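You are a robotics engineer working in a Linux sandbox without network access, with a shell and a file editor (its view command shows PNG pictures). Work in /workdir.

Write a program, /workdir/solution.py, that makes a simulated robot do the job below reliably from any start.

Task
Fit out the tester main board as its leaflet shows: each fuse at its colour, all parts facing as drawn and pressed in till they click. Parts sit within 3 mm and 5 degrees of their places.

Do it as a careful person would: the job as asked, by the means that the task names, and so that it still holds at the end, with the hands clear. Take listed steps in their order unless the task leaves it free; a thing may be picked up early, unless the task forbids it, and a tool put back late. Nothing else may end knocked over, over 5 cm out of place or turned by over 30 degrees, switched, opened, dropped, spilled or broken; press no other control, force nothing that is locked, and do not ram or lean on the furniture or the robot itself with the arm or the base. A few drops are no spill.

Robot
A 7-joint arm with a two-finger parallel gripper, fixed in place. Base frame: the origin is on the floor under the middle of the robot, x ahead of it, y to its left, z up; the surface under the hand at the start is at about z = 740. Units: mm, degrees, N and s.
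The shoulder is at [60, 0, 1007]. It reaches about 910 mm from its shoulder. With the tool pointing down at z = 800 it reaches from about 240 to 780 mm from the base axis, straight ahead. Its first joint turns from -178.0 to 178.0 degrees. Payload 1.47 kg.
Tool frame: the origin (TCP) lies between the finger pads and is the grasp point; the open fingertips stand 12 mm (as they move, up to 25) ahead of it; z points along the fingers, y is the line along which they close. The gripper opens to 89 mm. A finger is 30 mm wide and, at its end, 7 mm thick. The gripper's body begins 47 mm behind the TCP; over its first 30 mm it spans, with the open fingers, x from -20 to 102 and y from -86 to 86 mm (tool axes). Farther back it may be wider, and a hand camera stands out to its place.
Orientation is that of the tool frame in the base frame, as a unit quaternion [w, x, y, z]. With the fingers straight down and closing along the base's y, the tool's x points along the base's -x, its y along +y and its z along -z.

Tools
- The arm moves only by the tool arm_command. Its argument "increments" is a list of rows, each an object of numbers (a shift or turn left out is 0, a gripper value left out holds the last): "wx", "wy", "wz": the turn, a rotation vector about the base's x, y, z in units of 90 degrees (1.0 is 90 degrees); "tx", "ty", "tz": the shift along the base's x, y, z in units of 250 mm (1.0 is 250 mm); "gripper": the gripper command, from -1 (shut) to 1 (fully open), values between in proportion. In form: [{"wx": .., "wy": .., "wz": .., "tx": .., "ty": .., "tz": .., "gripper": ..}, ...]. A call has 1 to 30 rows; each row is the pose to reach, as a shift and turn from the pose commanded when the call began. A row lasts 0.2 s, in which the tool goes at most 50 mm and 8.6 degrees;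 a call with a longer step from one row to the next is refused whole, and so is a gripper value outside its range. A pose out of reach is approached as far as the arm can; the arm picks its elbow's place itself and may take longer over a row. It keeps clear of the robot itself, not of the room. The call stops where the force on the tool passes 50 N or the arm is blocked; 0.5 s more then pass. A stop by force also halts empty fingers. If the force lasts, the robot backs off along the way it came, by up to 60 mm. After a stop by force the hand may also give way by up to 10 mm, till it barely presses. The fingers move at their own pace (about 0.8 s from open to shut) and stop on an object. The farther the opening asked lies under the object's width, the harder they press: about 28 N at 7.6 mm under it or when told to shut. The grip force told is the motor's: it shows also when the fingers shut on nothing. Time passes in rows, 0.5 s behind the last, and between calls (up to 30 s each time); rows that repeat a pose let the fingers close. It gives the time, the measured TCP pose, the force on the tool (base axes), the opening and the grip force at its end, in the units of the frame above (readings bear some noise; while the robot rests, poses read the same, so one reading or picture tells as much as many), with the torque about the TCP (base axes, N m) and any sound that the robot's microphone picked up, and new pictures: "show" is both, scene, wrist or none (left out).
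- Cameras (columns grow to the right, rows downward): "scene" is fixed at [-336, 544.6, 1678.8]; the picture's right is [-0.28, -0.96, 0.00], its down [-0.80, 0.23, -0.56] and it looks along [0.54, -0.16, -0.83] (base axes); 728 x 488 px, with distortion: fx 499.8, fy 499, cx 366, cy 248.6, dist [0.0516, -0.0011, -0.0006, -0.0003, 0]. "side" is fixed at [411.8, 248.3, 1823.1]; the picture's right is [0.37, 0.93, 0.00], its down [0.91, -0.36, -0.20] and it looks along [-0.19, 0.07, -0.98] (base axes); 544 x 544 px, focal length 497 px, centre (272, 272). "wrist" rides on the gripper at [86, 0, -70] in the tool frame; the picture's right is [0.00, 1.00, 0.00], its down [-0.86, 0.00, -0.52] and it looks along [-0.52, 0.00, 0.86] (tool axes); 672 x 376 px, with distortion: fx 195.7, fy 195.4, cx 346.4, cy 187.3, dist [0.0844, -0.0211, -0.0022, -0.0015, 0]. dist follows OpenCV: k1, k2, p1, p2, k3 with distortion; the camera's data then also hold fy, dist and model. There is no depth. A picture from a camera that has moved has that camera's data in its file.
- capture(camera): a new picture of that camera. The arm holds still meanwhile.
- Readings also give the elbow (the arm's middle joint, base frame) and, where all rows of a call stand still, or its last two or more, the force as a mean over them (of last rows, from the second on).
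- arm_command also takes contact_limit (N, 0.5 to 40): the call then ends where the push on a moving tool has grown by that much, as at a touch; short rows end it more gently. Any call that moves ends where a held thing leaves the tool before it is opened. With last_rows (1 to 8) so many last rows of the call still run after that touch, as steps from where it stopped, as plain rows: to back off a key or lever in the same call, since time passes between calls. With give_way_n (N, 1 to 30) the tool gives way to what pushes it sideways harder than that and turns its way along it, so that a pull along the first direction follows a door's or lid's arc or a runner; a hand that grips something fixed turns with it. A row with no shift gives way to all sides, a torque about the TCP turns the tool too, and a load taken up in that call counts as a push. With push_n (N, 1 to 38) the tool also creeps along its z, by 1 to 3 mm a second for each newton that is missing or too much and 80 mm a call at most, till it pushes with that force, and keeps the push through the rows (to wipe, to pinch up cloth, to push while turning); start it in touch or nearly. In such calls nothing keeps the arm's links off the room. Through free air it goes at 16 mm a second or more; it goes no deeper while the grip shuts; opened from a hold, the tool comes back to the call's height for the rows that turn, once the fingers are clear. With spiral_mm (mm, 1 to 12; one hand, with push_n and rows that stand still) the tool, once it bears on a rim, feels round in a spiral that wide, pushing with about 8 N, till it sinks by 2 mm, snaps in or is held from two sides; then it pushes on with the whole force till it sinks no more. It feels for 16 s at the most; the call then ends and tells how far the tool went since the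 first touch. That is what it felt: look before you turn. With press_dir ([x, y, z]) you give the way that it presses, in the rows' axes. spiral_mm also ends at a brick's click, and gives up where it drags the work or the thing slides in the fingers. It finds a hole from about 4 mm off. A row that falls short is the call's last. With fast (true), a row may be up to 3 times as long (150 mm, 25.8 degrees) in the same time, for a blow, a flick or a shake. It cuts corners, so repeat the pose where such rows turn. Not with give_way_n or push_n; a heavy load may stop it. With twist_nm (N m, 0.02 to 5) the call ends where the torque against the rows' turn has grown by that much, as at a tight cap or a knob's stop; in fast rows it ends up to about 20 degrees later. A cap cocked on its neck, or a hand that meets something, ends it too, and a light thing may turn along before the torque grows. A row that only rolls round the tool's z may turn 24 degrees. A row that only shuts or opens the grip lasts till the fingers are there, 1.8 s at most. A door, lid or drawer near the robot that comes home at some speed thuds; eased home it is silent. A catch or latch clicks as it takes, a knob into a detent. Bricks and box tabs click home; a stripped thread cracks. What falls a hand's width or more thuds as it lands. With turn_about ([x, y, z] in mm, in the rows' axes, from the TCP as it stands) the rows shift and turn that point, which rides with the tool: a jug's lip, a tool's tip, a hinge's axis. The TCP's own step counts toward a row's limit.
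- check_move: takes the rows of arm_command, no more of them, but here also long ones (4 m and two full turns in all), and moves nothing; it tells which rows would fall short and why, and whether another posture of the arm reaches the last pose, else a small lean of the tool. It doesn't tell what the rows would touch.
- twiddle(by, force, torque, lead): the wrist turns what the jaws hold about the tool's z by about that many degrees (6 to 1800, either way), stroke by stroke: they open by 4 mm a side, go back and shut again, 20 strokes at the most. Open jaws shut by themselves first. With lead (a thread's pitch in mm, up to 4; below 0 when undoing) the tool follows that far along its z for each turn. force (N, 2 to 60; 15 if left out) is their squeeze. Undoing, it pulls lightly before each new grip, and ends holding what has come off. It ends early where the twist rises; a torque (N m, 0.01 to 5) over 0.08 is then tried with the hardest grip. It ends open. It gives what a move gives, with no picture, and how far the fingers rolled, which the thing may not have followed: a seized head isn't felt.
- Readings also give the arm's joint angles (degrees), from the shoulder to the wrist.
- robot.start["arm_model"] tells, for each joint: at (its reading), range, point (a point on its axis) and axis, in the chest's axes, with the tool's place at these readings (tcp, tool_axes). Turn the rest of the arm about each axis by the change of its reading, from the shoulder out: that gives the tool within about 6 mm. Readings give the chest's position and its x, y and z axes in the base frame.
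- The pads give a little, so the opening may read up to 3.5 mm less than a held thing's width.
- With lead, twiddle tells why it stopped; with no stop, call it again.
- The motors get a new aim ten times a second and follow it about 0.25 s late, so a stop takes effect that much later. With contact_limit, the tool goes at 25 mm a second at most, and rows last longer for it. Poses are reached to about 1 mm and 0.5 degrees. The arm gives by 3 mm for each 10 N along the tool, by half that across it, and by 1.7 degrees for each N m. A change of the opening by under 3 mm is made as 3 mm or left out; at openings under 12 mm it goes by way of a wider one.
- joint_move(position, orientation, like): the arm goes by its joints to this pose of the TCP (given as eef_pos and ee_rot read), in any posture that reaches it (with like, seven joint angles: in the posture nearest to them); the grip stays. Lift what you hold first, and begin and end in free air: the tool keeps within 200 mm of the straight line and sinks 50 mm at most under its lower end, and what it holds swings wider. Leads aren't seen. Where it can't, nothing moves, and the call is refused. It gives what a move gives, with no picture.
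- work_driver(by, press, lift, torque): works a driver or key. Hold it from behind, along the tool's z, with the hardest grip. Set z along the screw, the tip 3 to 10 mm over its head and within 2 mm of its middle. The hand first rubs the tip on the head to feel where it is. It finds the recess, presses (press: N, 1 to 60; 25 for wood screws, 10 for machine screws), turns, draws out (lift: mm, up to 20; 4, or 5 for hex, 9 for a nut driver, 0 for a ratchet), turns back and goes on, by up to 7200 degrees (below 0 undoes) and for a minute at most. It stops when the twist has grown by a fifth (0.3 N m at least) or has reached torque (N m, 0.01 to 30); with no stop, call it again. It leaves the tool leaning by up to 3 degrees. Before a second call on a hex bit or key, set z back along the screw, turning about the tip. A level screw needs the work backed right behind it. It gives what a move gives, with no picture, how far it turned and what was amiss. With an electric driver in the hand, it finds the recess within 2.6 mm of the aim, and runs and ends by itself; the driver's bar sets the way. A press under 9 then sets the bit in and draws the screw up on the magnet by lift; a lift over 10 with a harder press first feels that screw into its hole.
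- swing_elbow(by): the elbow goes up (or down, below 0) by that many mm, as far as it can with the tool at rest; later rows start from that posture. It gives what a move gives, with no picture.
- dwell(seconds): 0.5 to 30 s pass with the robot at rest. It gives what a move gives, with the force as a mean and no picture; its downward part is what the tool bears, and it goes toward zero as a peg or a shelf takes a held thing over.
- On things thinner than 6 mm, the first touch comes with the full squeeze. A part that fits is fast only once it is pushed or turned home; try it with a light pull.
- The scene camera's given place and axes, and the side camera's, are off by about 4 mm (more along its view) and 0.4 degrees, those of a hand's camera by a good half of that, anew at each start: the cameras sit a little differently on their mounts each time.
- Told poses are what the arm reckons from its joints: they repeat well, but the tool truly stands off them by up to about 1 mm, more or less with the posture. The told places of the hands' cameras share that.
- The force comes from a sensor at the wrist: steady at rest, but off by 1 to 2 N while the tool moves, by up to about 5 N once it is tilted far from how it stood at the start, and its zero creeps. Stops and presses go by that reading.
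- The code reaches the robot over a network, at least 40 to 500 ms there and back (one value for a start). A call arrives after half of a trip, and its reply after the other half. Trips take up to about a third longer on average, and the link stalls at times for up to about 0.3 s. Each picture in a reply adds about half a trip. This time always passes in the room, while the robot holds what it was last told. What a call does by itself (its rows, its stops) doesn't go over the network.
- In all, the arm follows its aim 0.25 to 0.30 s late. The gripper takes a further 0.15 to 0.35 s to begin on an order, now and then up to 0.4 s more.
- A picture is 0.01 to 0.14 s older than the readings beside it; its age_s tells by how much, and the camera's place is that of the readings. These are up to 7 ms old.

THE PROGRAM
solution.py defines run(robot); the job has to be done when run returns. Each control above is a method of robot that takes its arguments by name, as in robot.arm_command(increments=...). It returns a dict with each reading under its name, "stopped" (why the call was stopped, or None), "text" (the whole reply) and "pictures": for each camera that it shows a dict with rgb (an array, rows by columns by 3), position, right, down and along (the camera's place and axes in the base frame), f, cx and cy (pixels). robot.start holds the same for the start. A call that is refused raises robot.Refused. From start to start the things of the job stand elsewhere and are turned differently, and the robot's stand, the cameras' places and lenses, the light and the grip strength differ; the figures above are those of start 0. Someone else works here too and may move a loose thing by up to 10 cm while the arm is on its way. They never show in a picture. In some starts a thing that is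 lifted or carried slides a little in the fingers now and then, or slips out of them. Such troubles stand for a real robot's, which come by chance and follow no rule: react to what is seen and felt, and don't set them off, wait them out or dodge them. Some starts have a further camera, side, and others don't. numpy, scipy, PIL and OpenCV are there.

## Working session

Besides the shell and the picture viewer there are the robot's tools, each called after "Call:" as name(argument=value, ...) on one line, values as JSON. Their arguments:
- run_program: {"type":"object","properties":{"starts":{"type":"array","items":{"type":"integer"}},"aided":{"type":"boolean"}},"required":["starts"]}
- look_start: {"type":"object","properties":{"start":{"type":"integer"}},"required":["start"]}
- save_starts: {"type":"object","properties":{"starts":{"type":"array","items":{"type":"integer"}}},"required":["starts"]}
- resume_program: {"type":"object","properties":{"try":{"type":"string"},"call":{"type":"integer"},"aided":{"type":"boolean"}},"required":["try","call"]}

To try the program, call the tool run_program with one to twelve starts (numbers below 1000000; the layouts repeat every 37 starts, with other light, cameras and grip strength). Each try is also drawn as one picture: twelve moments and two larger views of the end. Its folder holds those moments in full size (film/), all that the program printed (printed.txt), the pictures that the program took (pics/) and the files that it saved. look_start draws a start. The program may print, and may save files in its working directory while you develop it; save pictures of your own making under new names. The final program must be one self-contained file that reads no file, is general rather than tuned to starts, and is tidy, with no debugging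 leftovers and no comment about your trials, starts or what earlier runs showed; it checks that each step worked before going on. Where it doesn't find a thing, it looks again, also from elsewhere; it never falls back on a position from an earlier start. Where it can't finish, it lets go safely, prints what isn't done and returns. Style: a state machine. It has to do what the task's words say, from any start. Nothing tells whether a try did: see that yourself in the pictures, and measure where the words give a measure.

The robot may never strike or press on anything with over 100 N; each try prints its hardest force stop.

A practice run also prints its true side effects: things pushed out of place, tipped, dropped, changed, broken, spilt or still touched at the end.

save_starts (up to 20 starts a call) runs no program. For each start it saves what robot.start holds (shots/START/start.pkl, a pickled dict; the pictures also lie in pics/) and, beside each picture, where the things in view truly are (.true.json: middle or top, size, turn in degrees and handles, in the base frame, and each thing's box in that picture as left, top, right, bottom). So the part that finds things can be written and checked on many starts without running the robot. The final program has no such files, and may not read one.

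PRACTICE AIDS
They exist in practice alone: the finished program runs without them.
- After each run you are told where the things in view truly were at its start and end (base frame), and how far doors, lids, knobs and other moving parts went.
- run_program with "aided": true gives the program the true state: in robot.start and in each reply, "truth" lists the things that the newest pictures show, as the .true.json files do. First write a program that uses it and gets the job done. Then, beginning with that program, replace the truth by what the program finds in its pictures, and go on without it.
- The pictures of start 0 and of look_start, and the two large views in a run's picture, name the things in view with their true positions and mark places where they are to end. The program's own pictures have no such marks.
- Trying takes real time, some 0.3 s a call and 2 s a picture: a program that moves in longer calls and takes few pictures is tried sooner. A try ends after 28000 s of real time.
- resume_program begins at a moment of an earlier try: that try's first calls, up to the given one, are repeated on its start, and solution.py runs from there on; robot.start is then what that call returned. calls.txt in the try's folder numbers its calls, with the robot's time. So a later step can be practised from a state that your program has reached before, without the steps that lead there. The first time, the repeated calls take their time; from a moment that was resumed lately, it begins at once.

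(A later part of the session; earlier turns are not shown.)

```bash
cd /workdir; cat src/22_models.py src/24_relief.py src/30_view.py
```

```text
# ---------------------------------------------------------------- the bench and its parts

TABLE = -14.0
HALF_TURN = pose(about(Z, 180))
COLUMNS = (-108, -52, 4, 60)
MODULE_ROW, RELAY_ROW, FUSE_ROW, TERMINAL_ROW, LABEL_ROW = 58, 19, -20, -59, -36.8
MODULE_SEAT, RELAY_SEAT, FUSE_SEAT, TERMINAL_SEAT = 8.5, 10.75, 14.7, 10
CONTROLLER_SEAT = (111, 10, 8.6)
FUSE_COLOURS = ("green", "red", "yellow", "orange")


def socket(paint, x, y, size, top, slots):
    """A socket with dark slots, which are given as (x, y, width, depth) from its middle."""
    return [box(paint, span(x, size[0]), span(y, size[1]), (0, top))] + [
        box("black", span(x + dx, width), span(y + dy, depth), (top, top + 0.05), paint == "white")
        for dx, dy, width, depth in slots]


def board_shape():
    boxes = [box("laminate", span(0, 279), span(0, 167.4), (-1.6, 0)),
             box("metal", span(0, 284), span(0, 174), (TABLE, -10), False),
             box("metal", span(0, 322), span(0, 20), (TABLE, -10), False)]
    for x, colour in zip(COLUMNS, FUSE_COLOURS):
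        boxes += socket("black", x, MODULE_ROW, (30, 24), MODULE_SEAT, [])
        boxes += socket("white", x, RELAY_ROW, (30.4, 24.4), RELAY_SEAT, [(0, -6, 20, 2), (0, 6, 12, 2)])
        boxes += socket("black", x, FUSE_ROW, (32, 12), FUSE_SEAT, [])
        boxes += socket("green", x, TERMINAL_ROW, (33, 12.4), TERMINAL_SEAT, [(0, 0, 28, 7)])
        boxes += [box("white", span(x, 34.8), span(LABEL_ROW, 14.8), (0, 0.05)),
                  box(colour, span(x, 32), span(LABEL_ROW, 12), (0, 0.1), False)]
    x, y, top = CONTROLLER_SEAT
    return Shape(*boxes, *socket("black", x, y, (22.3, 48), top, []))


BOARD = board_shape()
BENCH = Shape(box("table", (-900, 400), (-185, 260), (TABLE - 20, TABLE)))
LEAFLET = Shape(box("anything", span(0, 420), (0, 1), (-5, 297)))
LEAFLET_POSE = pose(about(X, -29.8), (0, 109.5, TABLE + 5))
FOAMS = ((Shape(box("pink", span(0, 116), span(0, 239), (TABLE, TABLE + 20))), (-255, -23.5, 0)),
         (Shape(box("pink", span(0, 116), span(0, 183), (TABLE, TABLE + 20))), (255, 4.5, 0)))
FIXTURES = [(BENCH, np.eye(4)), (BOARD, np.eye(4)), (LEAFLET, LEAFLET_POSE)]
SURROUNDINGS = Shape(box("anything", (-560, 560), (260, 320), (TABLE, 900)),
                     box("anything", (-560, -400), (-135, 12), (TABLE, 0)),
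                     box("anything", (-560, -460), (50, 260), (TABLE, 90)),
                     box("anything", (-460, -415), (140, 175), (TABLE, -5)))

MODULE = Shape(
    box("purple", span(0, 32), span(0, 23.7), (2.5, 4.1)),
    box("fins", span(0, 29.9), (-11.4, 2.7), (4.1, 7.3), False),
    *[box("fins", span(4.07 * (i - 3.5), 1.5), (-11.5, 2.8), (4.1, 21)) for i in range(8)],
    box("gaps", span(0, 28), (-11, 2.3), (7.3, 20.5), False),
    *[box("black", span(x, 6.2), span(7.3, 6.2), (4.1, 15), False) for x in (-8, 8)],
    *[box("metal", span(x, 5.4), span(7.3, 5.4), (15, 15.1), False) for x in (-8, 8)],
    *[box("black", span(0, width), span(y, 2.5), (0, 2.5), False) for y, width in ((-8, 21), (8, 13))],
    *[box("gold", span(0, width), span(y, 0.6), (-7, 0), False) for y, width in ((-8, 20), (8, 12))])
RELAY = Shape(
    box("blue", span(0, 27.4), span(0, 21.4), (4, 33.5)),
    box("black", span(0, 27.8), span(0, 21.8), (0, 4)),
    box("lettering", span(0, 21.4), (1.7, 6.8), (33.5, 33.55), False),
    box("lettering", span(0, 21), (-5.2, -1.7), (33.5, 33.55), False),
    *[box("gold", span(x, 4.8), span(y, 1.2), (-8.1, 0))
      for x, y in ((-6.5, -6), (0, -6), (6.5, -6), (-3.25, 6), (3.25, 6))])
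TERMINAL = Shape(
    box("green", span(0, 30.6), span(0, 14.4), (0, 19.6)),
    box("green", span(0, 27.2), span(0, 5), (-8.2, 0)),
    *[box("hole", span(7.6 * (i - 1.5), 4.8), (-7.25, -7.2), (6.7, 13.3)) for i in range(4)],
    *[box("screw", span(7.6 * (i - 1.5), 4), span(0.7, 4), (19.6, 19.65), False) for i in range(4)])
CONTROLLER = Shape(
    box("maroon", span(0, 26), span(0, 52), (2.5, 4.1)),
    box("metal", span(0, 23.6), (-10.8, 24.9), (4.1, 11.9)),
    box("white", span(0, 20), (-4.9, 19.3), (11.9, 11.95)),
    box("metal", span(0, 8.6), (-26.6, -19.5), (4.1, 7.2)),
    *[box("black", span(x, 2.5), span(0, 40), (0, 2.5), False) for x in (-8.4, 8.4)],
    *[box("gold", span(x, 0.6), span(0, length), (-7, 0), False) for x, length in ((-8.4, 28), (8.4, 38))])


def fuse_shape(colour):
    return Shape(box(colour, span(0, 29), span(0, 6.5), (0, 18.3)),
                 box(colour, span(0, 29), span(0, 8.6), (18.3, 21.3)),
                 *[box("metal", span(x, 8.2), span(0, 1), (-12.6, 0)) for x in (-8, 8)])


class Kind:
    """A sort of part: its shape, the poses that it is to end in, the least quality of a true fit."""

    def __init__(self, name, shape, seats, believable, reversible=False):
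        self.name, self.shape, self.believable, self.reversible = name, shape, believable, reversible
        self.paint, self.seats = shape.paint[0], [pose(p=seat) for seat in seats]

    def turned(self, A, B):
        """The angle between two poses of such a part."""
        return min(angle_between(A, B), angle_between(A @ HALF_TURN, B) if self.reversible else 180)


STEPS = (
    [Kind("load module", MODULE, [(x, MODULE_ROW, MODULE_SEAT) for x in COLUMNS], 1.45)],
    [Kind("relay", RELAY, [(x, RELAY_ROW, RELAY_SEAT) for x in COLUMNS], 2.2)],
    [Kind(f"{colour} fuse", fuse_shape(colour), [(x, FUSE_ROW, FUSE_SEAT)], 2.0, True)
     for x, colour in zip(COLUMNS, FUSE_COLOURS)],
    [Kind("terminal block", TERMINAL, [(x, TERMINAL_ROW, TERMINAL_SEAT) for x in COLUMNS], 2.2)],
    [Kind("controller", CONTROLLER, [CONTROLLER_SEAT], 1.6)])
KINDS = [kind for step in STEPS for kind in step]



# ---------------------------------------------------------------- free space

class Relief:
    """Height maps of bodies, one for each of MARGINS by which the bodies are widened."""
    MARGINS, CORNER, SIZE = (1, 3, 6, 14), np.array([-560, -480]), np.array([1120, 800])
    TIGHT, SNUG, ROOMY, WIDE = range(4)

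    def __init__(self, bodies):
        self.height = np.full((len(self.MARGINS), *self.SIZE), TABLE, np.float32)
        for shape, T in bodies:
            window, height = self.tile(shape, T.tobytes())
            np.maximum(self.height[window], height, out=self.height[window])

    @classmethod
    @lru_cache(64)
    def tile(cls, shape, packed_pose):
        T = np.frombuffer(packed_pose).reshape(4, 4)
        corners = apply(T, shape.corners)[..., :2] - cls.CORNER
        first, last = (np.clip(ends, 0, cls.SIZE).astype(int) for ends in (corners.min(1) - 2, corners.max(1) + 2))
        start, stop = np.maximum(first.min(0) - 15, 0), np.minimum(last.max(0) + 15, cls.SIZE)
        height = np.full(stop - start, TABLE, np.float32)
        for low, high, a, b in zip(shape.low, shape.high, first, last):
            above = grid(np.arange(a[0], b[0]), np.arange(a[1], b[1]), [1000]) + [*cls.CORNER, 0]
            top = 1000 - cut(low - [0.3, 0.3, 0], high + [0.3, 0.3, 0], apply(inv(T), above), -T[2, :3])[0]
            window = height[a[0] - start[0]:b[0] - start[0], a[1] - start[1]:b[1] - start[1]]
            np.maximum(window, top.reshape(b - a), out=window)
        discs = [cv2.getStructuringElement(cv2.MORPH_ELLIPSE, (2 * r + 1,) * 2) for r in cls.MARGINS]
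        return np.s_[:, start[0]:stop[0], start[1]:stop[1]], np.array([cv2.dilate(height, disc) for disc in discs])

    def gaps(self, poses, points, level):
        """How far above the map each point is when it rides on each pose."""
        points = np.c_[points, np.ones(len(points))].T.astype(np.float32)
        x, y, z = np.moveaxis(poses[..., :3, :], -2, 0).astype(np.float32) @ points
        i, j = (np.clip(v + np.float32(0.5 - corner), 0, size - 1).astype(np.int32)
                for v, corner, size in zip((x, y), self.CORNER, self.SIZE))
        return z - self.height[level].take(i * self.SIZE[1] + j)

    def gap(self, poses, points, level):
        return self.gaps(poses, points, level).min(-1)


@lru_cache(None)
def ground():
    return Relief(FIXTURES)

# ---------------------------------------------------------------- pictures

def finger_tip(width):
    """How far the fingertips stand ahead of the TCP at an opening."""
    return np.sqrt(55 ** 2 - (width / 2 - 8.9) ** 2) - 30


@lru_cache(None)
def finger_shape(width):
    tip, inner = finger_tip(width), width / 2
    pieces = (((-15.5, 15.5), (inner, inner + 7), (tip - 44, tip)),
              ((-10, 10), (inner, inner + 15), (tip - 44, tip - 9)),
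              ((-16, 16), (inner, inner + 19), (tip - 58, tip - 42)),
              ((-16, 16), (10, inner + 10), (-65, tip - 58)),
              ((-7, 7), (inner, inner + 34), (-70, tip - 52)),
              ((-7, 7), (inner, 59 + 0.3 * width), (-80, tip - 61)))
    return Shape(*[box("black", x, side * np.array(y), z) for x, y, z in pieces for side in (-1, 1)])


PALM = Shape(box("white", (-27, 27), (-53, 53), (-80, -47)),
             box("white", (-38, 38), (-53, 53), (-160, -80)),
             box("black", (-57, -38), (-18, 18), (-122, -82)),
             box("black", (38, 85), (-15, 15), (-125, -92)),
             box("black", (78, 110), (-17, 17), (-102, -63)),
             box("white", (-38, 38), (-58, 38), (-180, -160)),
             box("white", (-40, 40), (-40, 40), (-250, -180)))
LENS = pose([[0, -0.856, -0.517], [1, 0, 0], [0, -0.517, 0.856]], (85.5, 0, -70.35))


def distort(xy, lens):
    k1, k2, p1, p2 = lens[:4]
    x, y = xy[..., 0], xy[..., 1]
    r = x * x + y * y
    k = 1 + np.minimum(r, 3.5) * (k1 + np.minimum(r, 3.5) * k2)
    return np.stack([x * k + 2 * p1 * x * y + p2 * (r + 2 * x * x),
                     y * k + p1 * (r + 2 * y * y) + 2 * p2 * x * y], -1)


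@lru_cache(None)
def pixel_rays(size, focal, centre, lens):
    """The ray of every pixel in the camera's frame, scaled to depth 1."""
    xy = goal = (np.dstack(np.indices(size)[::-1]) - centre) / focal
    for _ in range(8 * any(lens)):
        xy = xy + 0.9 * (goal - distort(xy, lens))
    return np.dstack([xy, np.ones(size)]).astype(np.float32)


class View:
    """A picture, the camera that took it, and the pixels that are of no use."""

    def __init__(self, rgb, camera, focal, centre, lens=(0, 0, 0, 0)):
        self.rgb, self.camera, self.focal, self.centre, self.lens = rgb, camera, focal, centre, lens
        self.size = rgb.shape[:2]
        self.blind = np.zeros(self.size, np.uint8)

    @classmethod
    def of(cls, picture, frame):
        u, _, v = np.linalg.svd(np.transpose([picture["right"], picture["down"], picture["along"]]))
        return cls(picture["rgb"].astype(np.float32), frame @ pose(u @ v, picture["position"]),
                   (picture["f"], picture.get("fy", picture["f"])), (picture["cx"], picture["cy"]),
                   tuple(picture.get("dist", (0, 0, 0, 0))))

    @property
    def eye(self):
        return self.camera[:3, 3]

    @property
    def rays(self):
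        return pixel_rays(self.size, self.focal, self.centre, self.lens)

    def pixels(self, local):
        xy = np.clip(local[..., :2] / np.maximum(local[..., 2:], 1e-3), -3, 3)
        return ((distort(xy, self.lens) if any(self.lens) else xy) * self.focal + self.centre).astype(np.float32)

    def local(self, points):
        return (points - self.eye) @ self.camera[:3, :3]

    def project(self, points):
        return self.pixels(self.local(points))

    def spots(self, points):
        """Row and column of each point, and whether the picture shows that pixel."""
        at = np.rint(self.project(points)[..., ::-1]).astype(int)
        inside = np.clip(at, 0, np.subtract(self.size, 1))
        spot = inside[..., 0], inside[..., 1]
        return spot, (at == inside).all(-1) & (self.blind[spot] == 0)

    def hide_hand(self, width, tool=inv(LENS)):
        """Marks the hand's own pixels as blind; `tool` is its pose in the camera's frame."""
        for corners in apply(tool, finger_shape(round(width)).corners):
            cv2.fillConvexPoly(self.blind, cv2.convexHull(self.pixels(corners).astype(np.int32)), 1)
        self.blind[int(self.centre[1] + 0.72 * self.focal[1]):] = 1
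        self.blind = cv2.dilate(self.blind, np.ones((5, 5), np.uint8))

    def patch(self, point, radius, scale):
        """The picture round a point, as a plain camera aimed at it would see it."""
        way = unit(point - self.eye)
        right = unit(np.cross(self.camera[:3, 1], way))
        camera = pose(np.transpose([right, np.cross(way, right), way]), self.eye)
        half, focal = int(radius * scale), scale * norm(point - self.eye)
        xy = (np.dstack(np.indices((2 * half, 2 * half))[::-1]) - half) / focal
        rays = np.dstack([xy, np.ones(xy.shape[:2])]).astype(np.float32)
        at = self.pixels(rays @ (camera[:3, :3].T @ self.camera[:3, :3]))
        blind = cv2.remap(self.blind, at, None, cv2.INTER_NEAREST, borderValue=1)
        rgb = cv2.remap(self.rgb, at, None, cv2.INTER_CUBIC, borderMode=cv2.BORDER_REPLICATE)
        return Patch(rgb, camera, focal, blind, rays)

    def draw(self, bodies):
        """Depth and paint at every pixel of bodies that are given as (shape, pose)."""
        depth, paint = np.full(self.size, 1e4, np.float32), np.zeros(self.size, np.uint8)
        for shape, T in bodies:
            camera = (inv(T) @ self.camera).astype(np.float32)
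            local = self.local(apply(T, shape.corners))
            at = self.pixels(local)
            near = local[..., 2].min(1) < 0.5 * norm(shape.high - shape.low, axis=1)
            first = np.where(near[:, None], 0, np.maximum(at.min(1) - 4, 0)).astype(int)
            last = np.where(near[:, None], 9999, np.maximum(at.max(1) + 5, 0)).astype(int)
            for i in np.flatnonzero((last > 0).all(1) & (first < self.size[::-1]).all(1)):
                window = np.s_[first[i, 1]:last[i, 1], first[i, 0]:last[i, 0]]
                reach = cut(shape.low[i], shape.high[i], camera[:3, 3], self.rays[window] @ camera[:3, :3].T)[0]
                nearer = reach < depth[window]
                depth[window][nearer], paint[window][nearer] = reach[nearer], shape.paint[i]
        return depth, paint

    def evidence(self, bodies, paints=slice(None)):
        """Depth of the known bodies, and at each pixel how much each paint beats theirs."""
        depth, paint = self.draw(bodies)
        colour = colour_numbers(self.rgb)
        gain = colour_table()[:, paints][colour] - colour_table()[colour, paint][..., None]
        return depth, np.clip(gain, -3, 3) * (self.blind == 0)[..., None]

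    def edges(self, shape, T, step, reach, depth=None):
        """Matches the shape's visible edges with the picture's, up to `reach` pixels away.

        Gives the points, how their misses grow as they move, the misses and their weights.
        """
        points, along, owner = shape.wire(step)
        keep = shape.sharp[owner] & self.spots(apply(T, points))[1]
        points, along, owner = points[keep], along[keep], owner[keep]
        eye = apply(inv(T), self.eye[None])[0]
        across = np.cross(unit(points - eye), along)
        (a, box_a, face_a), (b, box_b, face_b) = (
            shape.cast(eye, points + side * unit(across) - eye) for side in (-0.3, 0.3))
        gap = 2 / norm(points - eye, axis=1)
        a, b = np.minimum(a, 9), np.minimum(b, 9)
        keep = (norm(across, axis=1) > 0.25) & (np.minimum(a, b) > 1 - gap)
        keep &= (box_a == owner) & (a < 9) | (box_b == owner) & (b < 9)
        keep &= (shape.paint[box_a] != shape.paint[box_b]) | (face_a != face_b) | (abs(a - b) > 2 * gap)
        if depth is not None:
            placed = apply(T, points)
            keep &= self.local(placed)[:, 2] < depth[self.spots(placed)[0]] + 2
        points, along = apply(T, points[keep]), along[keep] @ T[:3, :3].T
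        if not len(points):
            return points, points, points[:, 0], points[:, 0]
        at = self.project(points)
        slope = self.project(points[:, None] + np.eye(3)) - at[:, None]
        tangent = unit((along[:, None] @ slope)[:, 0])
        normal = tangent[:, ::-1] * [1, -1]
        offsets = np.arange(-reach - 1, reach + 1.01, 0.5)
        line = at[:, None] + normal[:, None] * offsets[:, None]
        profile = sum(cv2.remap(self.rgb, (line + side * tangent[:, None]).astype(np.float32), None,
                                cv2.INTER_CUBIC, borderMode=cv2.BORDER_REPLICATE) for side in (-1, 0, 1)) / 3
        steep = norm(profile[:, 2:] - profile[:, :-2], axis=2)
        before, here, after, offsets = steep[:, :-2], steep[:, 1:-1], steep[:, 2:], offsets[2:-2]
        merit = here * (here >= np.maximum(before, after)) * np.exp(-(offsets / reach) ** 2)
        best = np.arange(len(at)), merit.argmax(1)
        shift = 0.25 * (before - after)[best] / np.minimum((before + after - 2 * here)[best], -1e-6)
        weight = np.minimum(here[best] / 25, 1) * (merit[best] > 3)
        return points, (slope @ normal[..., None])[..., 0], offsets[best[1]] + np.clip(shift, -1, 1), weight


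class Patch(View):
    """A small undistorted cut-out of a view."""

    def __init__(self, rgb, camera, focal, blind, rays):
        super().__init__(rgb, camera, (focal, focal), (len(rgb) // 2,) * 2)
        self.blind, self.own_rays = blind, rays
        self.blind[[0, -1]] = self.blind[:, [0, -1]] = 1
        self.depth = self.gain = None

    @property
    def rays(self):
        return self.own_rays

    def match(self, shape, poses, step):
        """For each pose, the evidence for the shape's colours and the area shown, in square mm."""
        points, normals, paints = shape.skin(step)
        relative = inv(self.camera) @ poses
        way = unit(-(relative[:, None, :3, 3] @ relative[:, :3, :3])[:, 0] - shape.middle)
        area = np.maximum(way @ normals.T, 0) * shape.exposure(step)[(way @ shape.DIRECTIONS.T).argmax(1)]
        x, y, z = relative[:, :3].swapaxes(0, 1).astype(np.float32) @ np.c_[points, np.ones(len(points))].T.astype(np.float32)
        size, zoom = len(self.rgb), np.float32(self.focal[0]) / z
        column, row = (np.clip(v * zoom + (size // 2 + 0.5), 0, size - 1).astype(np.int32) for v in (x, y))
        spot = row * size + column
        area *= z < self.depth.take(spot) + 1.5
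        return (area * self.gain.take(spot * len(PAINTS) + paints)).sum(1), area.sum(1)

    def against(self, bodies):
        """Sets the known bodies that a shape is to be told from."""
        self.depth, self.gain = self.evidence(bodies)
        self.depth[self.blind > 0] = 0
        return self

    def central(self, paint):
        """The evidence for a paint in the middle of the patch."""
        middle = slice(len(self.rgb) // 2 - 3, len(self.rgb) // 2 + 4)
        return np.maximum(self.gain[middle, middle, paint], 0).mean()


def robust_solve(rows, misses, weights, scale, prior, pull=0):
    """Least squares that discounts misses well over `scale`; `prior` holds each unknown near `pull`."""
    x = np.zeros(rows.shape[1])
    for _ in range(4):
        weighted = rows.T * (weights / (1 + ((misses - rows @ x) / scale) ** 2))
        x = np.linalg.solve(weighted @ rows + np.diag(prior), weighted @ misses + prior * pull)
    return x


def twist_rows(points, slopes, pivot):
    """How misses grow with a shift, and with a turn about the pivot."""
    return np.c_[slopes, np.radians(np.cross(points - pivot, slopes))]
```

```bash
cd /workdir; cat src/32_bench.py src/34_parts.py
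```

```text
# ---------------------------------------------------------------- finding the board

FREE = np.diag([1.0, 1, 1, 3, 3, 3])
LEVEL, SLIDE = FREE[[0, 1, 2, 5]], FREE[[0, 1, 5]]


def from_above(view, xs, ys, z):
    """The picture laid out on a level plane, with rows along x."""
    at = view.project(grid(xs, ys, [z])).reshape(len(xs), len(ys), 2)
    shown = cv2.remap(1 - view.blind, at, None, cv2.INTER_NEAREST)
    return cv2.remap(view.rgb, at, None, cv2.INTER_LINEAR) * shown[..., None]


def spot_board(views, height):
    """A rough pose of the green board between its pink foams, or None; views are in the base frame."""
    ticks, near = np.arange(-960, 961, 8.0), np.arange(-320, 321, 8.0)
    green = pink = np.float32(0)
    for view in views:
        r, g, b = np.moveaxis(from_above(view, ticks, ticks, height) + 8, 2, 0)
        green = green + (g > 1.15 * np.maximum(r, b))
        pink = pink + ((r > 1.22 * g) & (b > 0.85 * g) & (r > 1.15 * b))
    best, found = 400, None
    for yaw in range(-180, 180, 3):
        R = about(Z, yaw)
        x, y = abs(grid(near, near) @ R[:2, :2]).T.reshape(2, len(near), -1)
        board = 1.5 * ((x < 140) & (y < 84)) - 0.5 * ((x < 165) & (y < 109))
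        foams = 1.0 * ((abs(x - 238) < 52) & (y < 90)) - ((x < 175) & (y < 90))
        fits = [cv2.filter2D(np.minimum(seen, 2), -1, mask.astype(np.float32))
                for seen, mask in ((green, board), (pink, foams))]
        score = (fits[0] + fits[1]) * (np.minimum(*fits) > 100)
        score *= np.add.outer(ticks * R[0, 1], ticks * R[1, 1]) > 0
        i, j = np.unravel_index(score.argmax(), score.shape)
        if score[i, j] > best:
            best, found = score[i, j], pose(R, (ticks[i], ticks[j], height))
    return found


def table_colours(view):
    """The picture's colours at places where there is mostly bare table."""
    points = grid(np.arange(-400, 400, 8), np.arange(-175, 220, 8), [TABLE])
    x, y = abs(points[:, 0]), points[:, 1]
    spot, shown = view.spots(points[(x > 335) | (y < -100) & (x < 185) | (y < -155) | (y > 125) & (x > 240)])
    return view.rgb[spot][shown]


def balance(view, gain):
    """Takes out the camera's colour cast with `gain`, then evens out the exposure."""
    colours = table_colours(view) * gain
    greys = colours[norm(tones(colours)[:, 1:], axis=1) < 0.1].mean(1)
    view.rgb *= gain * (np.clip(GREY / np.median(greys), 0.8, 1.25) if len(greys) > 60 else 1)


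def climb(score, poses, moves, pivot, rounds, brood=16):
    """Improves each pose by ever smaller random mixes of some moves; gives poses and scores."""
    rng = np.random.default_rng(0)
    for i in range(rounds):
        mix = rng.normal(size=(len(poses), brood, len(moves))) * 0.75 ** i
        mix *= rng.random(mix.shape) < 0.6
        mix[:, 0] = 0
        tries = nudged(poses[:, None], mix @ moves, pivot)
        scores = score(tries.reshape(-1, 4, 4)).reshape(-1, brood)
        poses = tries[np.arange(len(tries)), scores.argmax(1)]
    return poses, scores.max(1)


def align_edges(shape, patches, T, moves, reaches):
    """Moves a pose till the shape's edges lie on the pictures'; also gives the share that then do."""
    for reach in reaches:
        found = [patch.edges(shape, T, 1.5, reach, patch.depth) for patch in patches]
        points, slopes, misses, weights = map(np.concatenate, zip(*found))
        rows = twist_rows(points, slopes, apply(T, shape.middle[None])) @ moves.T
        mix = robust_solve(rows, misses, weights, reach / 3, np.full(len(moves), 3.0))
        T = nudged(T, mix @ moves, shape.middle)
    return T, weights @ np.exp(-(misses - rows @ mix) ** 2) / (len(weights) + 10)


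def nearest_views(views, point, count):
    showing = [view for view in views if view.spots(point)[1]]
    return sorted(showing, key=lambda view: norm(view.eye - point))[:count]


def slide_to_fit(views, shape, T, spread):
    """Shifts and turns a large thing on the table until its colours and edges match."""
    patches = [view.patch(T[:3, 3], 0.75 * shape.size.max() + 30, 0.7).against([(BENCH, np.eye(4))])
               for view in nearest_views(views, T[:3, 3], 6)]
    poses, scores = climb(lambda poses: sum(patch.match(shape, poses, 7)[0] for patch in patches),
                          np.array([T] * 3), spread * SLIDE * [1, 1, 1, 1, 1, 0.1], shape.middle, 12, 24)
    return align_edges(shape, patches, poses[scores.argmax()], SLIDE, (4, 3, 2))[0]


def calibrate(views, board):
    """Fits the board's pose and the camera's seat on the hand to the board's edges in many views."""
    views = [view for view in views if view.spots(board[:3, 3])[1]]
    told, mount = [view.camera for view in views], np.eye(4)
    errors = np.zeros((len(views), 6))
    for reach in (6, 5, 4, 3, 3, 2, 2):
        rows, misses, weights = [], [], []
        for i, view in enumerate(views):
            view.camera = nudged(told[i] @ mount, errors[i])
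            points, slopes, miss, weight = view.edges(BOARD, board, 5, reach)
            row = np.zeros((len(points), 2 + len(views), 6))
            row[:, 0] = twist_rows(points, slopes, board[:3, 3])
            row[:, 1] = -twist_rows(view.local(points), slopes @ view.camera[:3, :3], 0)
            row[:, 2 + i] = -twist_rows(points, slopes, view.eye)
            rows.append(row.reshape(len(points), row.shape[1] * 6))
            misses.append(miss)
            weights.append(weight)
        rows, misses, weights = map(np.concatenate, (rows, misses, weights))
        prior = np.r_[0.01, 0.01, 0.01, 1e7, 1e7, 0.01, [0.01] * 6, [20, 20, 20, 300, 300, 300] * len(views)]
        x = robust_solve(rows, misses, weights, reach / 4, prior, np.r_[[0] * 12, -errors.ravel()])
        board, mount = nudged(board, x[:6]), mount @ nudged(np.eye(4), x[6:12])
        errors += x[12:].reshape(-1, 6)
    for view, camera in zip(views, told):
        view.camera = camera
    return board, mount, weights @ (abs(misses) < 0.7) / weights.sum(), errors



# ---------------------------------------------------------------- finding the parts

FACES = turn([0 * X, 90 * X, -90 * X, 180 * X, 90 * Y, -90 * Y])
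QUARTER_TURNS = (about(Z, np.arange(4) * 90)[:, None] @ FACES).reshape(-1, 3, 3)


class Fit:
    """A pose of a shape and how well it explains some pictures.

    `colours` and `edges` tell how well each match; `lead` is its score's lead over other ways to lie.
    """

    def __init__(self, shape, patches, T, moves, reaches=(3, 2, 2)):
        self.pose, self.edges = align_edges(shape, patches, T, moves, reaches)
        (evidence,), (self.area,) = evidence_for(shape, patches, self.pose[None], 1.2)
        self.colours = evidence / (self.area + 50)
        self.score, self.lead = evidence + 2.5 * self.edges * shape.typical_area, 0

    @property
    def quality(self):
        return self.colours + 2.5 * self.edges


def evidence_for(shape, patches, poses, step):
    """The evidence for poses, less a penalty for reaching into the fixtures, and the area shown."""
    score, area = np.sum([patch.match(shape, poses, step) for patch in patches], axis=0) / len(patches)
    under = TABLE - 1 - shape.lowest(poses)
    inside = -2 - ground().gap(poses, shape.core, Relief.TIGHT)
    return score - 60 * np.maximum(np.maximum(under, inside), 0), area


def improve(shape, patches, poses, moves, step=2.5, rounds=6):
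    return climb(lambda tries: evidence_for(shape, patches, tries, step)[0], poses, moves, shape.middle, rounds)


def distinct(poses, scores, count, angle):
    """The best poses that differ from one another."""
    chosen = []
    for i in np.argsort(-scores)[:600]:
        if len(chosen) < count and np.all((angle_between(poses[chosen], poses[i]) > angle)
                                          | (norm(poses[chosen, :3, 3] - poses[i, :3, 3], axis=1) > 9)):
            chosen.append(i)
    return poses[chosen]


def at_rest(shape, T):
    """The nearest pose in which the shape rests on a level top, and the moves that keep it so."""
    downs = shape.rests @ T[:3, :3].T
    T = nudged(T, np.r_[0, 0, 0, rotvec(swing(downs[downs[:, 2].argmin()], -Z))], shape.middle)
    gap = shape.lowest(T) - TABLE
    return (lifted(T, -gap), SLIDE) if gap < 5 else (T, LEVEL)


def judge(kind, patches, poses):
    """The best fit near some poses: as they are, turned back to front, or laid to rest."""
    shape = kind.shape
    if not kind.reversible:
        poses = np.concatenate([poses, poses @ HALF_TURN])
    poses = distinct(*improve(shape, patches, poses, 1.3 * FREE), 4, 15)
    fits = [Fit(shape, patches, T, FREE) for T in poses]
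    for T, moves in [at_rest(shape, fit.pose) for fit in fits]:
        fits.append(Fit(shape, patches, improve(shape, patches, T[None], moves)[0][0], moves))
        fits[-1].score *= 1.03
    best = max(fits, key=lambda fit: fit.score)
    best.lead = best.score - max([0] + [fit.score for fit in fits if kind.turned(fit.pose, best.pose) > 30])
    return best


def search(kind, patches, point):
    """The best fit of a kind of part near a point, however it may lie; None if nothing comes close."""
    shape, rng = kind.shape, np.random.default_rng(1)
    body = shape.corners[0].mean(0)
    level = (about(Z, np.arange(0, 360, 12))[:, None] @ FACES).reshape(-1, 3, 3)
    R = np.concatenate([np.tile(level, (6, 1, 1)), Rotation.random(2000, random_state=1).as_matrix()])
    poses = pose(R, point + rng.normal(size=(len(R), 3)) * 3.5 - R @ body)
    poses = distinct(poses, evidence_for(shape, patches[:4], poses, 4.5)[0], 40, 25)
    poses, scores = improve(shape, patches[:4], poses, 4 * FREE, 4.5, 7)
    if scores.max() < 200:
        return None
    rolled = poses[scores.argmax()] @ pose(QUARTER_TURNS, shape.middle - QUARTER_TURNS @ shape.middle)
    poses = np.concatenate([distinct(poses, scores, 8, 25), rolled])
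    return judge(kind, patches, distinct(*improve(shape, patches, poses, 2.5 * FREE, 3.5), 4, 25))


class Part:
    """A part on the bench: where it lies, the views taken since it got there, its seat once it is in."""

    def __init__(self, kind, fit, views):
        self.kind, self.shape, self.fit, self.pose, self.views = kind, kind.shape, fit, fit.pose, list(views)
        self.seat, self.moves, self.failed_grasps = None, 0, []

    @property
    def middle(self):
        return apply(self.pose, self.shape.middle[None])[0]


class Scene:
    """What is known to stand on the bench."""

    def __init__(self):
        self.foams, self.parts = [(shape, pose(p=place)) for shape, place in FOAMS], []

    def bodies(self, *without):
        return FIXTURES + self.foams + [(part.shape, part.pose) for part in self.parts if part not in without]

    def loose(self):
        return [part for part in self.parts if part.seat is None]

    def missing(self, kind):
        return len(kind.seats) - sum(part.kind is kind for part in self.parts)

    def patches(self, views, point, without=None):
        """Cut-outs round a point from the nearest views that show it, each from another side."""
        chosen = []
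        for view in nearest_views(views, point, 12):
            if len(chosen) < 6 and all(unit(view.eye - point) @ unit(other.eye - point) < 0.99 for other in chosen):
                chosen.append(view)
        return [view.patch(point, 42, 1.5).against(self.bodies(without)) for view in chosen]

    def refit(self, part):
        patches = self.patches(part.views, part.middle, part)
        if patches:
            part.fit = judge(part.kind, patches, part.pose[None])
            part.pose = part.fit.pose

    def votes(self, views, points, paints):
        """How far the views agree that each point has each paint, where nothing known has it."""
        total, count = np.zeros((len(points), len(paints))), np.ones((len(points), 1))
        for view in views:
            spot, shown = view.spots(points)
            if shown.any():
                depth, gain = view.evidence(self.bodies(), paints)
                gain = cv2.GaussianBlur(np.maximum(gain, 0), (0, 0), 2).reshape(gain.shape)
                shown &= view.local(points)[:, 2] < depth[spot]
                weight = (shown * (200 / norm(points - view.eye, axis=1)) ** 2)[:, None]
                total, count = total + weight * np.sqrt(gain[spot] / 3), count + weight
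        return total / count

    def wanted(self, kind):
        """Whether parts of a kind are missing, not counting those that fit badly."""
        sure = [part for part in self.parts if part.kind is kind and part.fit.quality > 1.4 * kind.believable]
        return self.missing(kind) > 0 or len(sure) < len(kind.seats)

    def discover(self, views, low=(-400, -195), high=(405, 215)):
        """Adds the missing parts that the views show between two corners of the bench."""
        kinds, known = [kind for kind in KINDS if self.missing(kind) > 0], len(self.parts)
        paints = sorted({kind.paint for kind in KINDS})
        points = grid(np.arange(low[0], high[0], 5), np.arange(low[1], high[1], 5), np.arange(TABLE + 4, 46, 5))
        votes, searches = self.votes(views, points, paints), 0
        surroundings = Relief([(SURROUNDINGS, np.eye(4))])
        while searches < 50:
            votes[:, [not any(self.wanted(kind) for kind in kinds if kind.paint == paint) for paint in paints]] = 0
            i, j = np.unravel_index(votes.argmax(), votes.shape)
            if votes[i, j] < 0.27:
                break
            likely = [kind for kind in kinds if votes[i, paints.index(kind.paint)] > 0.6 * votes[i, j]]
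            votes[norm(points - points[i], axis=1) < 16, j] = 0
            patches = self.patches(views, points[i])
            if not patches or np.median([patch.central(paints[j]) for patch in patches]) < 0.5:
                continue
            searches += 1
            fits = [(search(kind, patches, points[i]), kind) for kind in likely]
            fit, kind = max(fits, key=lambda found: found[0].score if found[0] else 0)
            if fit and fit.quality > kind.believable:
                part = Part(kind, fit, views)
                if surroundings.gap(pose(p=part.middle * (1, 1, 0)), TABLE * Z[None], Relief.TIGHT) >= 0:
                    self.parts.append(part)
                near = abs(apply(inv(fit.pose), points) - kind.shape.middle) - kind.shape.size / 2
                votes[near.max(1) < 4] = 0
                votes[near.max(1) < 14, j] *= 0.6
        for part in self.parts[known:]:
            self.refit(part)
        for part in sorted(self.parts[known:], key=lambda part: part.fit.quality):
            if self.missing(part.kind) < 0 or part.fit.quality < part.kind.believable:
                self.parts.remove(part)
```

```bash
cd /workdir; cat src/40_arm.py
```

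```text
# ---------------------------------------------------------------- the arm

class Kinematics:
    """Forward and inverse kinematics for many postures at once, in any one frame."""

    def __init__(self, start, base):
        model = start["arm_model"]
        chest = base @ pose(np.array(start["chest axes"]).T, start["chest position"])
        self.zero, self.limits = np.array(model["at"]), np.array(model["range"])
        self.points = apply(chest, np.array(model["point"]))
        self.axes = unit(np.array(model["axis"]) @ chest[:3, :3].T)
        self.tool = chest @ pose(np.array(model["tool_axes"]).T, model["tcp"])
        self.chest, self.shoulder = chest, self.points[0]

    def forward(self, q):
        """Tool poses, and a point on each joint's axis and its direction."""
        R = turn((q - self.zero)[..., None] * self.axes)
        links = pose(R, self.points - (R @ self.points[:, :, None])[..., 0])
        for i in range(1, 7):
            links[:, i] = links[:, i - 1] @ links[:, i]
        points = apply(links, self.points[:, None])[:, :, 0]
        return links[:, 6] @ self.tool, points, (links[..., :3, :3] @ self.axes[:, :, None])[..., 0]

    def strain(self, q):
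        """How awkward postures are, and the slope of that."""
        weight = np.array([0, 0, 1 / 60, 0, 1 / 110, 0, 1 / 250]) ** 2
        over = (q - np.clip(q, self.limits[:, 0] + 25, self.limits[:, 1] - 25)) / 15
        return (weight * q * q + over ** 2).sum(1), 2 * weight * q + over / 7.5

    def solve(self, goal, q, steps=30, relax=True):
        """Postures that reach the goals, starting from q, and whether each does."""
        for left in range(steps, -1, -1):
            tool, points, axes = self.forward(q)
            spin = rotvec(goal[..., :3, :3] @ tool[:, :3, :3].swapaxes(1, 2))
            error = np.c_[(goal[..., :3, 3] - tool[:, :3, 3]) / 300, np.radians(spin)]
            if left == 0:
                return q, norm(error, axis=1) < 2e-3
            Jt = np.concatenate([np.cross(axes, tool[:, None, :3, 3] - points) / 300, axes], 2)
            J = Jt.swapaxes(1, 2)
            ease = np.clip(-150 * self.strain(q)[1], -10, 10) * (relax and left > 6)
            ease = np.radians(ease)[..., None]
            step = ease + Jt @ np.linalg.solve(J @ Jt + 1e-3 * np.eye(6), error[..., None] - J @ ease)
            step = np.degrees(step[..., 0])
            step /= np.maximum(1, abs(step).max(1, keepdims=True) / 25)
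            q = np.clip(q + step, self.limits[:, 0] + 5, self.limits[:, 1] - 5)

    def postures(self, goals):
        """Several postures for each goal, and their strain (infinite where one fails)."""
        seeds = np.array([[swing, 0, -swing, 90, twist, 60, roll] for roll in (-110, 0, 110)
                          for swing, twist in ((0, 0), (-25, 50), (25, -50))], float)
        wrist = (goals[:, :3, 3] - 200 * goals[:, :3, 2] - self.shoulder) @ self.chest[:3, :3]
        q = np.tile(seeds, (len(goals), 1, 1))
        q[..., 0] += np.degrees(np.arctan2(wrist[:, 1], wrist[:, 0]))[:, None]
        q, ok = self.solve(np.repeat(goals, len(seeds), 0), q.reshape(-1, 7))
        strain = np.where(ok, self.strain(q)[0], np.inf)
        return q.reshape(len(goals), -1, 7), strain.reshape(len(goals), -1)


@lru_cache(None)
def finger_points(width, opening):
    """Points on the space that the fingers' ends sweep as they shut from an opening to a width."""
    tip, inner, outer = finger_tip(width), width / 2 + 0.8, opening / 2
    pieces = (((-15.5, 15.5), (inner, outer + 7), (tip - 30, tip)),
              ((-10, 10), (outer + 7, outer + 15), (tip - 30, tip - 9)))
    shape = Shape(*[box("black", x, side * np.array(y), z) for x, y, z in pieces for side in (-1, 1)])
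    return np.concatenate([shape.wire(5)[0], shape.corners.reshape(-1, 3)])


@lru_cache(None)
def body_points(opening):
    """Points on the rest of the hand."""
    links = finger_shape(opening)
    points = np.concatenate([PALM.skin(22)[0], PALM.wire(22)[0], PALM.corners.reshape(-1, 3),
                             links.corners.reshape(-1, 3), links.wire(20)[0]])
    points = points[points[:, 2] < -12]
    return points[np.unique(np.round(points / 9), axis=0, return_index=True)[1]]


def links_clear(joints, relief):
    """Whether the wrist and the forearm, given by the points on the joints' axes, are in free air."""
    ball = 55 * unit(grid((-1, 0, 1), (-1, 0, 1), (-1, -0.01)))
    mix = np.array([[0, 0, 1], [0, 1, 0], [0.15, 0.85, 0], [0.3, 0.7, 0]])
    return (relief.gap(pose(p=mix @ joints[:, [3, 5, 6]]), ball, Relief.WIDE) > 5).all(1)


class Trouble(Exception):
    """A step did not go as planned."""


class Arm:
    """The robot, commanded in the bench frame."""
    CRUISE = 36

    def __init__(self, robot):
        self.robot, self.reply = robot, robot.start
        self.mount, self.gain, self.bias, self.load = np.eye(4), np.ones(3), np.zeros(3), np.zeros((0, 3))
        self.use_bench(np.eye(4))

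    def use_bench(self, bench):
        self.bench, self.model = bench, Kinematics(self.robot.start, inv(bench))
        column = Shape(box("white", span(0, 170), span(0, 170), (-300, 70)))
        self.column = column, pose(self.model.chest[:3, :3], self.model.shoulder)

    @property
    def tool(self):
        rotation = Rotation.from_quat(np.roll(self.reply["ee_rot"], -1))
        return inv(self.bench) @ pose(rotation.as_matrix(), self.reply["eef_pos"] + self.bias)

    @property
    def joints(self):
        return np.array(self.reply["joint angles"])

    @property
    def width(self):
        return self.reply["grip_width"]

    @property
    def outline(self):
        """Points on the hand and on what it holds."""
        opening = round(self.width)
        return np.concatenate([finger_points(opening, opening), body_points(opening), self.load])

    def look(self):
        """A new view from the hand's camera, whose place also corrects the told place of the tool."""
        view = View.of(self.robot.capture(camera="wrist")["pictures"]["wrist"], inv(self.bench))
        self.bias = self.bias + self.bench[:3, :3] @ (view.camera @ inv(LENS) - self.tool)[:3, 3]
        view.camera = view.camera @ self.mount
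        view.hide_hand(self.width, inv(LENS @ self.mount))
        balance(view, self.gain)
        return view

    def command(self, rows, **options):
        self.reply = self.robot.arm_command(increments=rows, **options)
        return self.reply["stopped"]

    def grip(self, opening):
        self.command([{"gripper": float(np.clip(opening / 44.4 - 1, -1, 1))}])

    def line(self, goal, step=35, **options):
        """Moves straight; gives the reason if the robot stopped on the way."""
        shift = self.bench[:3, :3] @ (goal - self.tool)[:3, 3]
        spin = self.bench[:3, :3] @ rotvec(goal[:3, :3] @ self.tool[:3, :3].T)
        count = int(min(max(norm(shift) / step, norm(spin) / 8), 29)) + 1
        rows = np.outer(np.arange(1, count + 1) / count, np.r_[shift / 250, spin / 90]).tolist()
        return self.command([dict(zip(("tx", "ty", "tz", "wx", "wy", "wz"), row)) for row in rows], **options)

    def push_down(self, force, **options):
        """Presses what is under the tool down, and tells whether a click was heard."""
        self.command([{"tz": 0.0}] * 4, push_n=force, press_dir=[0, 0, -1], **options)
        return any(line.startswith("heard") and ("snap" in line or "click" in line)
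                   for line in self.reply["text"].splitlines())

    def at(self, goal, tolerance=2.5):
        return norm((goal - self.tool)[:3, 3]) < tolerance and angle_between(goal, self.tool) < tolerance

    def over(self, T, relief, outline=None):
        """The lowest pose straight over T that is well clear of everything."""
        outline = self.outline if outline is None else outline
        lowest = apply(T, outline)[:, 2].min()
        return lifted(T, max(0, self.CRUISE - lowest, 12 - relief.gap(T, outline, Relief.WIDE)))

    def rise(self, relief):
        goal = self.over(self.tool, relief)
        if not self.at(goal, 4):
            return self.line(goal, 20)

    def postures(self, goals, relief):
        """Several postures for each goal, and their strain (infinite where one fails or collides)."""
        q, strain = self.model.postures(goals)
        clear = links_clear(self.model.forward(q.reshape(-1, 7))[1], relief).reshape(strain.shape)
        return q, np.where(clear, strain, np.inf)

    def routes(self, goal, posture):
        """Lists of postures to pass through on the way to a goal, the most direct first."""
        yield posture[None]
        for rise, shares in itertools.product((0, 25, 55, 90, 140, 200), ([0.5], [0, 1], [0.33, 0.67], [0, 0.5, 1])):
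            shares = np.array(shares)[:, None]
            q = self.joints + shares * (posture - self.joints)
            places = self.tool[:3, 3] + shares * (goal - self.tool)[:3, 3] + rise * Z
            q, reached = self.model.solve(pose(self.model.forward(q)[0][:, :3, :3], places), q, 10, False)
            if reached.all():
                yield np.concatenate([q, posture[None]])

    def safe(self, route, relief, over_table):
        """Whether a route stays in free air and, if asked, keeps the tool over the table."""
        stops = np.concatenate([self.joints[None], route])
        q = np.concatenate([np.linspace(a, b, int(abs(b - a).max() / 2.5) + 3)[1:] for a, b in zip(stops, stops[1:])])
        tools, joints, _ = self.model.forward(q)
        places, ends = tools[:, :2, 3], tools[[0, -1], :2, 3]
        low, high = np.minimum(ends.min(0) - 12, (-370, -140)), np.maximum(ends.max(0) + 12, (360, 170))
        if over_table and ((places < low) | (places > high)).any():
            return False
        lowest = apply(tools, self.outline)[..., 2].min()
        return (lowest > self.CRUISE - 14 and relief.gap(tools, self.outline, Relief.WIDE).min() > 4
                and links_clear(joints, relief).all())

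    def travel(self, goal, posture, relief):
        """Goes through free air to a pose, in the posture nearest to a given one."""
        if self.rise(relief):
            raise Trouble("stopped while lifting")
        (posture,), (reached,) = self.model.solve(goal, posture[None], 12, False)
        for over_table in (True, False)[len(self.load) == 0:] * int(reached):
            for route in self.routes(goal, posture):
                if self.safe(route, relief, over_table):
                    stops = [*self.model.forward(route)[0][:-1], goal]
                    if all(self.swing_to(T, q) for T, q in zip(stops, route)):
                        return
        raise Trouble("no way there")

    def swing_to(self, goal, posture):
        """Moves by the joints, unless the robot refuses."""
        goal = self.bench @ goal
        try:
            self.reply = self.robot.joint_move(
                position=(goal[:3, 3] - self.bias).tolist(), like=posture.tolist(),
                orientation=np.roll(Rotation.from_matrix(goal[:3, :3]).as_quat(), 1).tolist())
        except self.robot.Refused:
            return False
        if self.reply["stopped"]:
            raise Trouble("stopped on the way")
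        return True

    def aim(self, tools, relief):
        """Goes to the handiest of some poses, or as low over it as is safe; tells whether it could."""
        tools = np.array([self.over(T, relief) for T in tools])
        q, strain = self.postures(tools, relief)
        cost = strain + (abs(q - self.joints).max(2) / 110) ** 2
        best = np.unravel_index(cost.argmin(), cost.shape)
        if strain[best] > 4:
            return False
        self.travel(tools[best[0]], q[best], relief)
        return True
```

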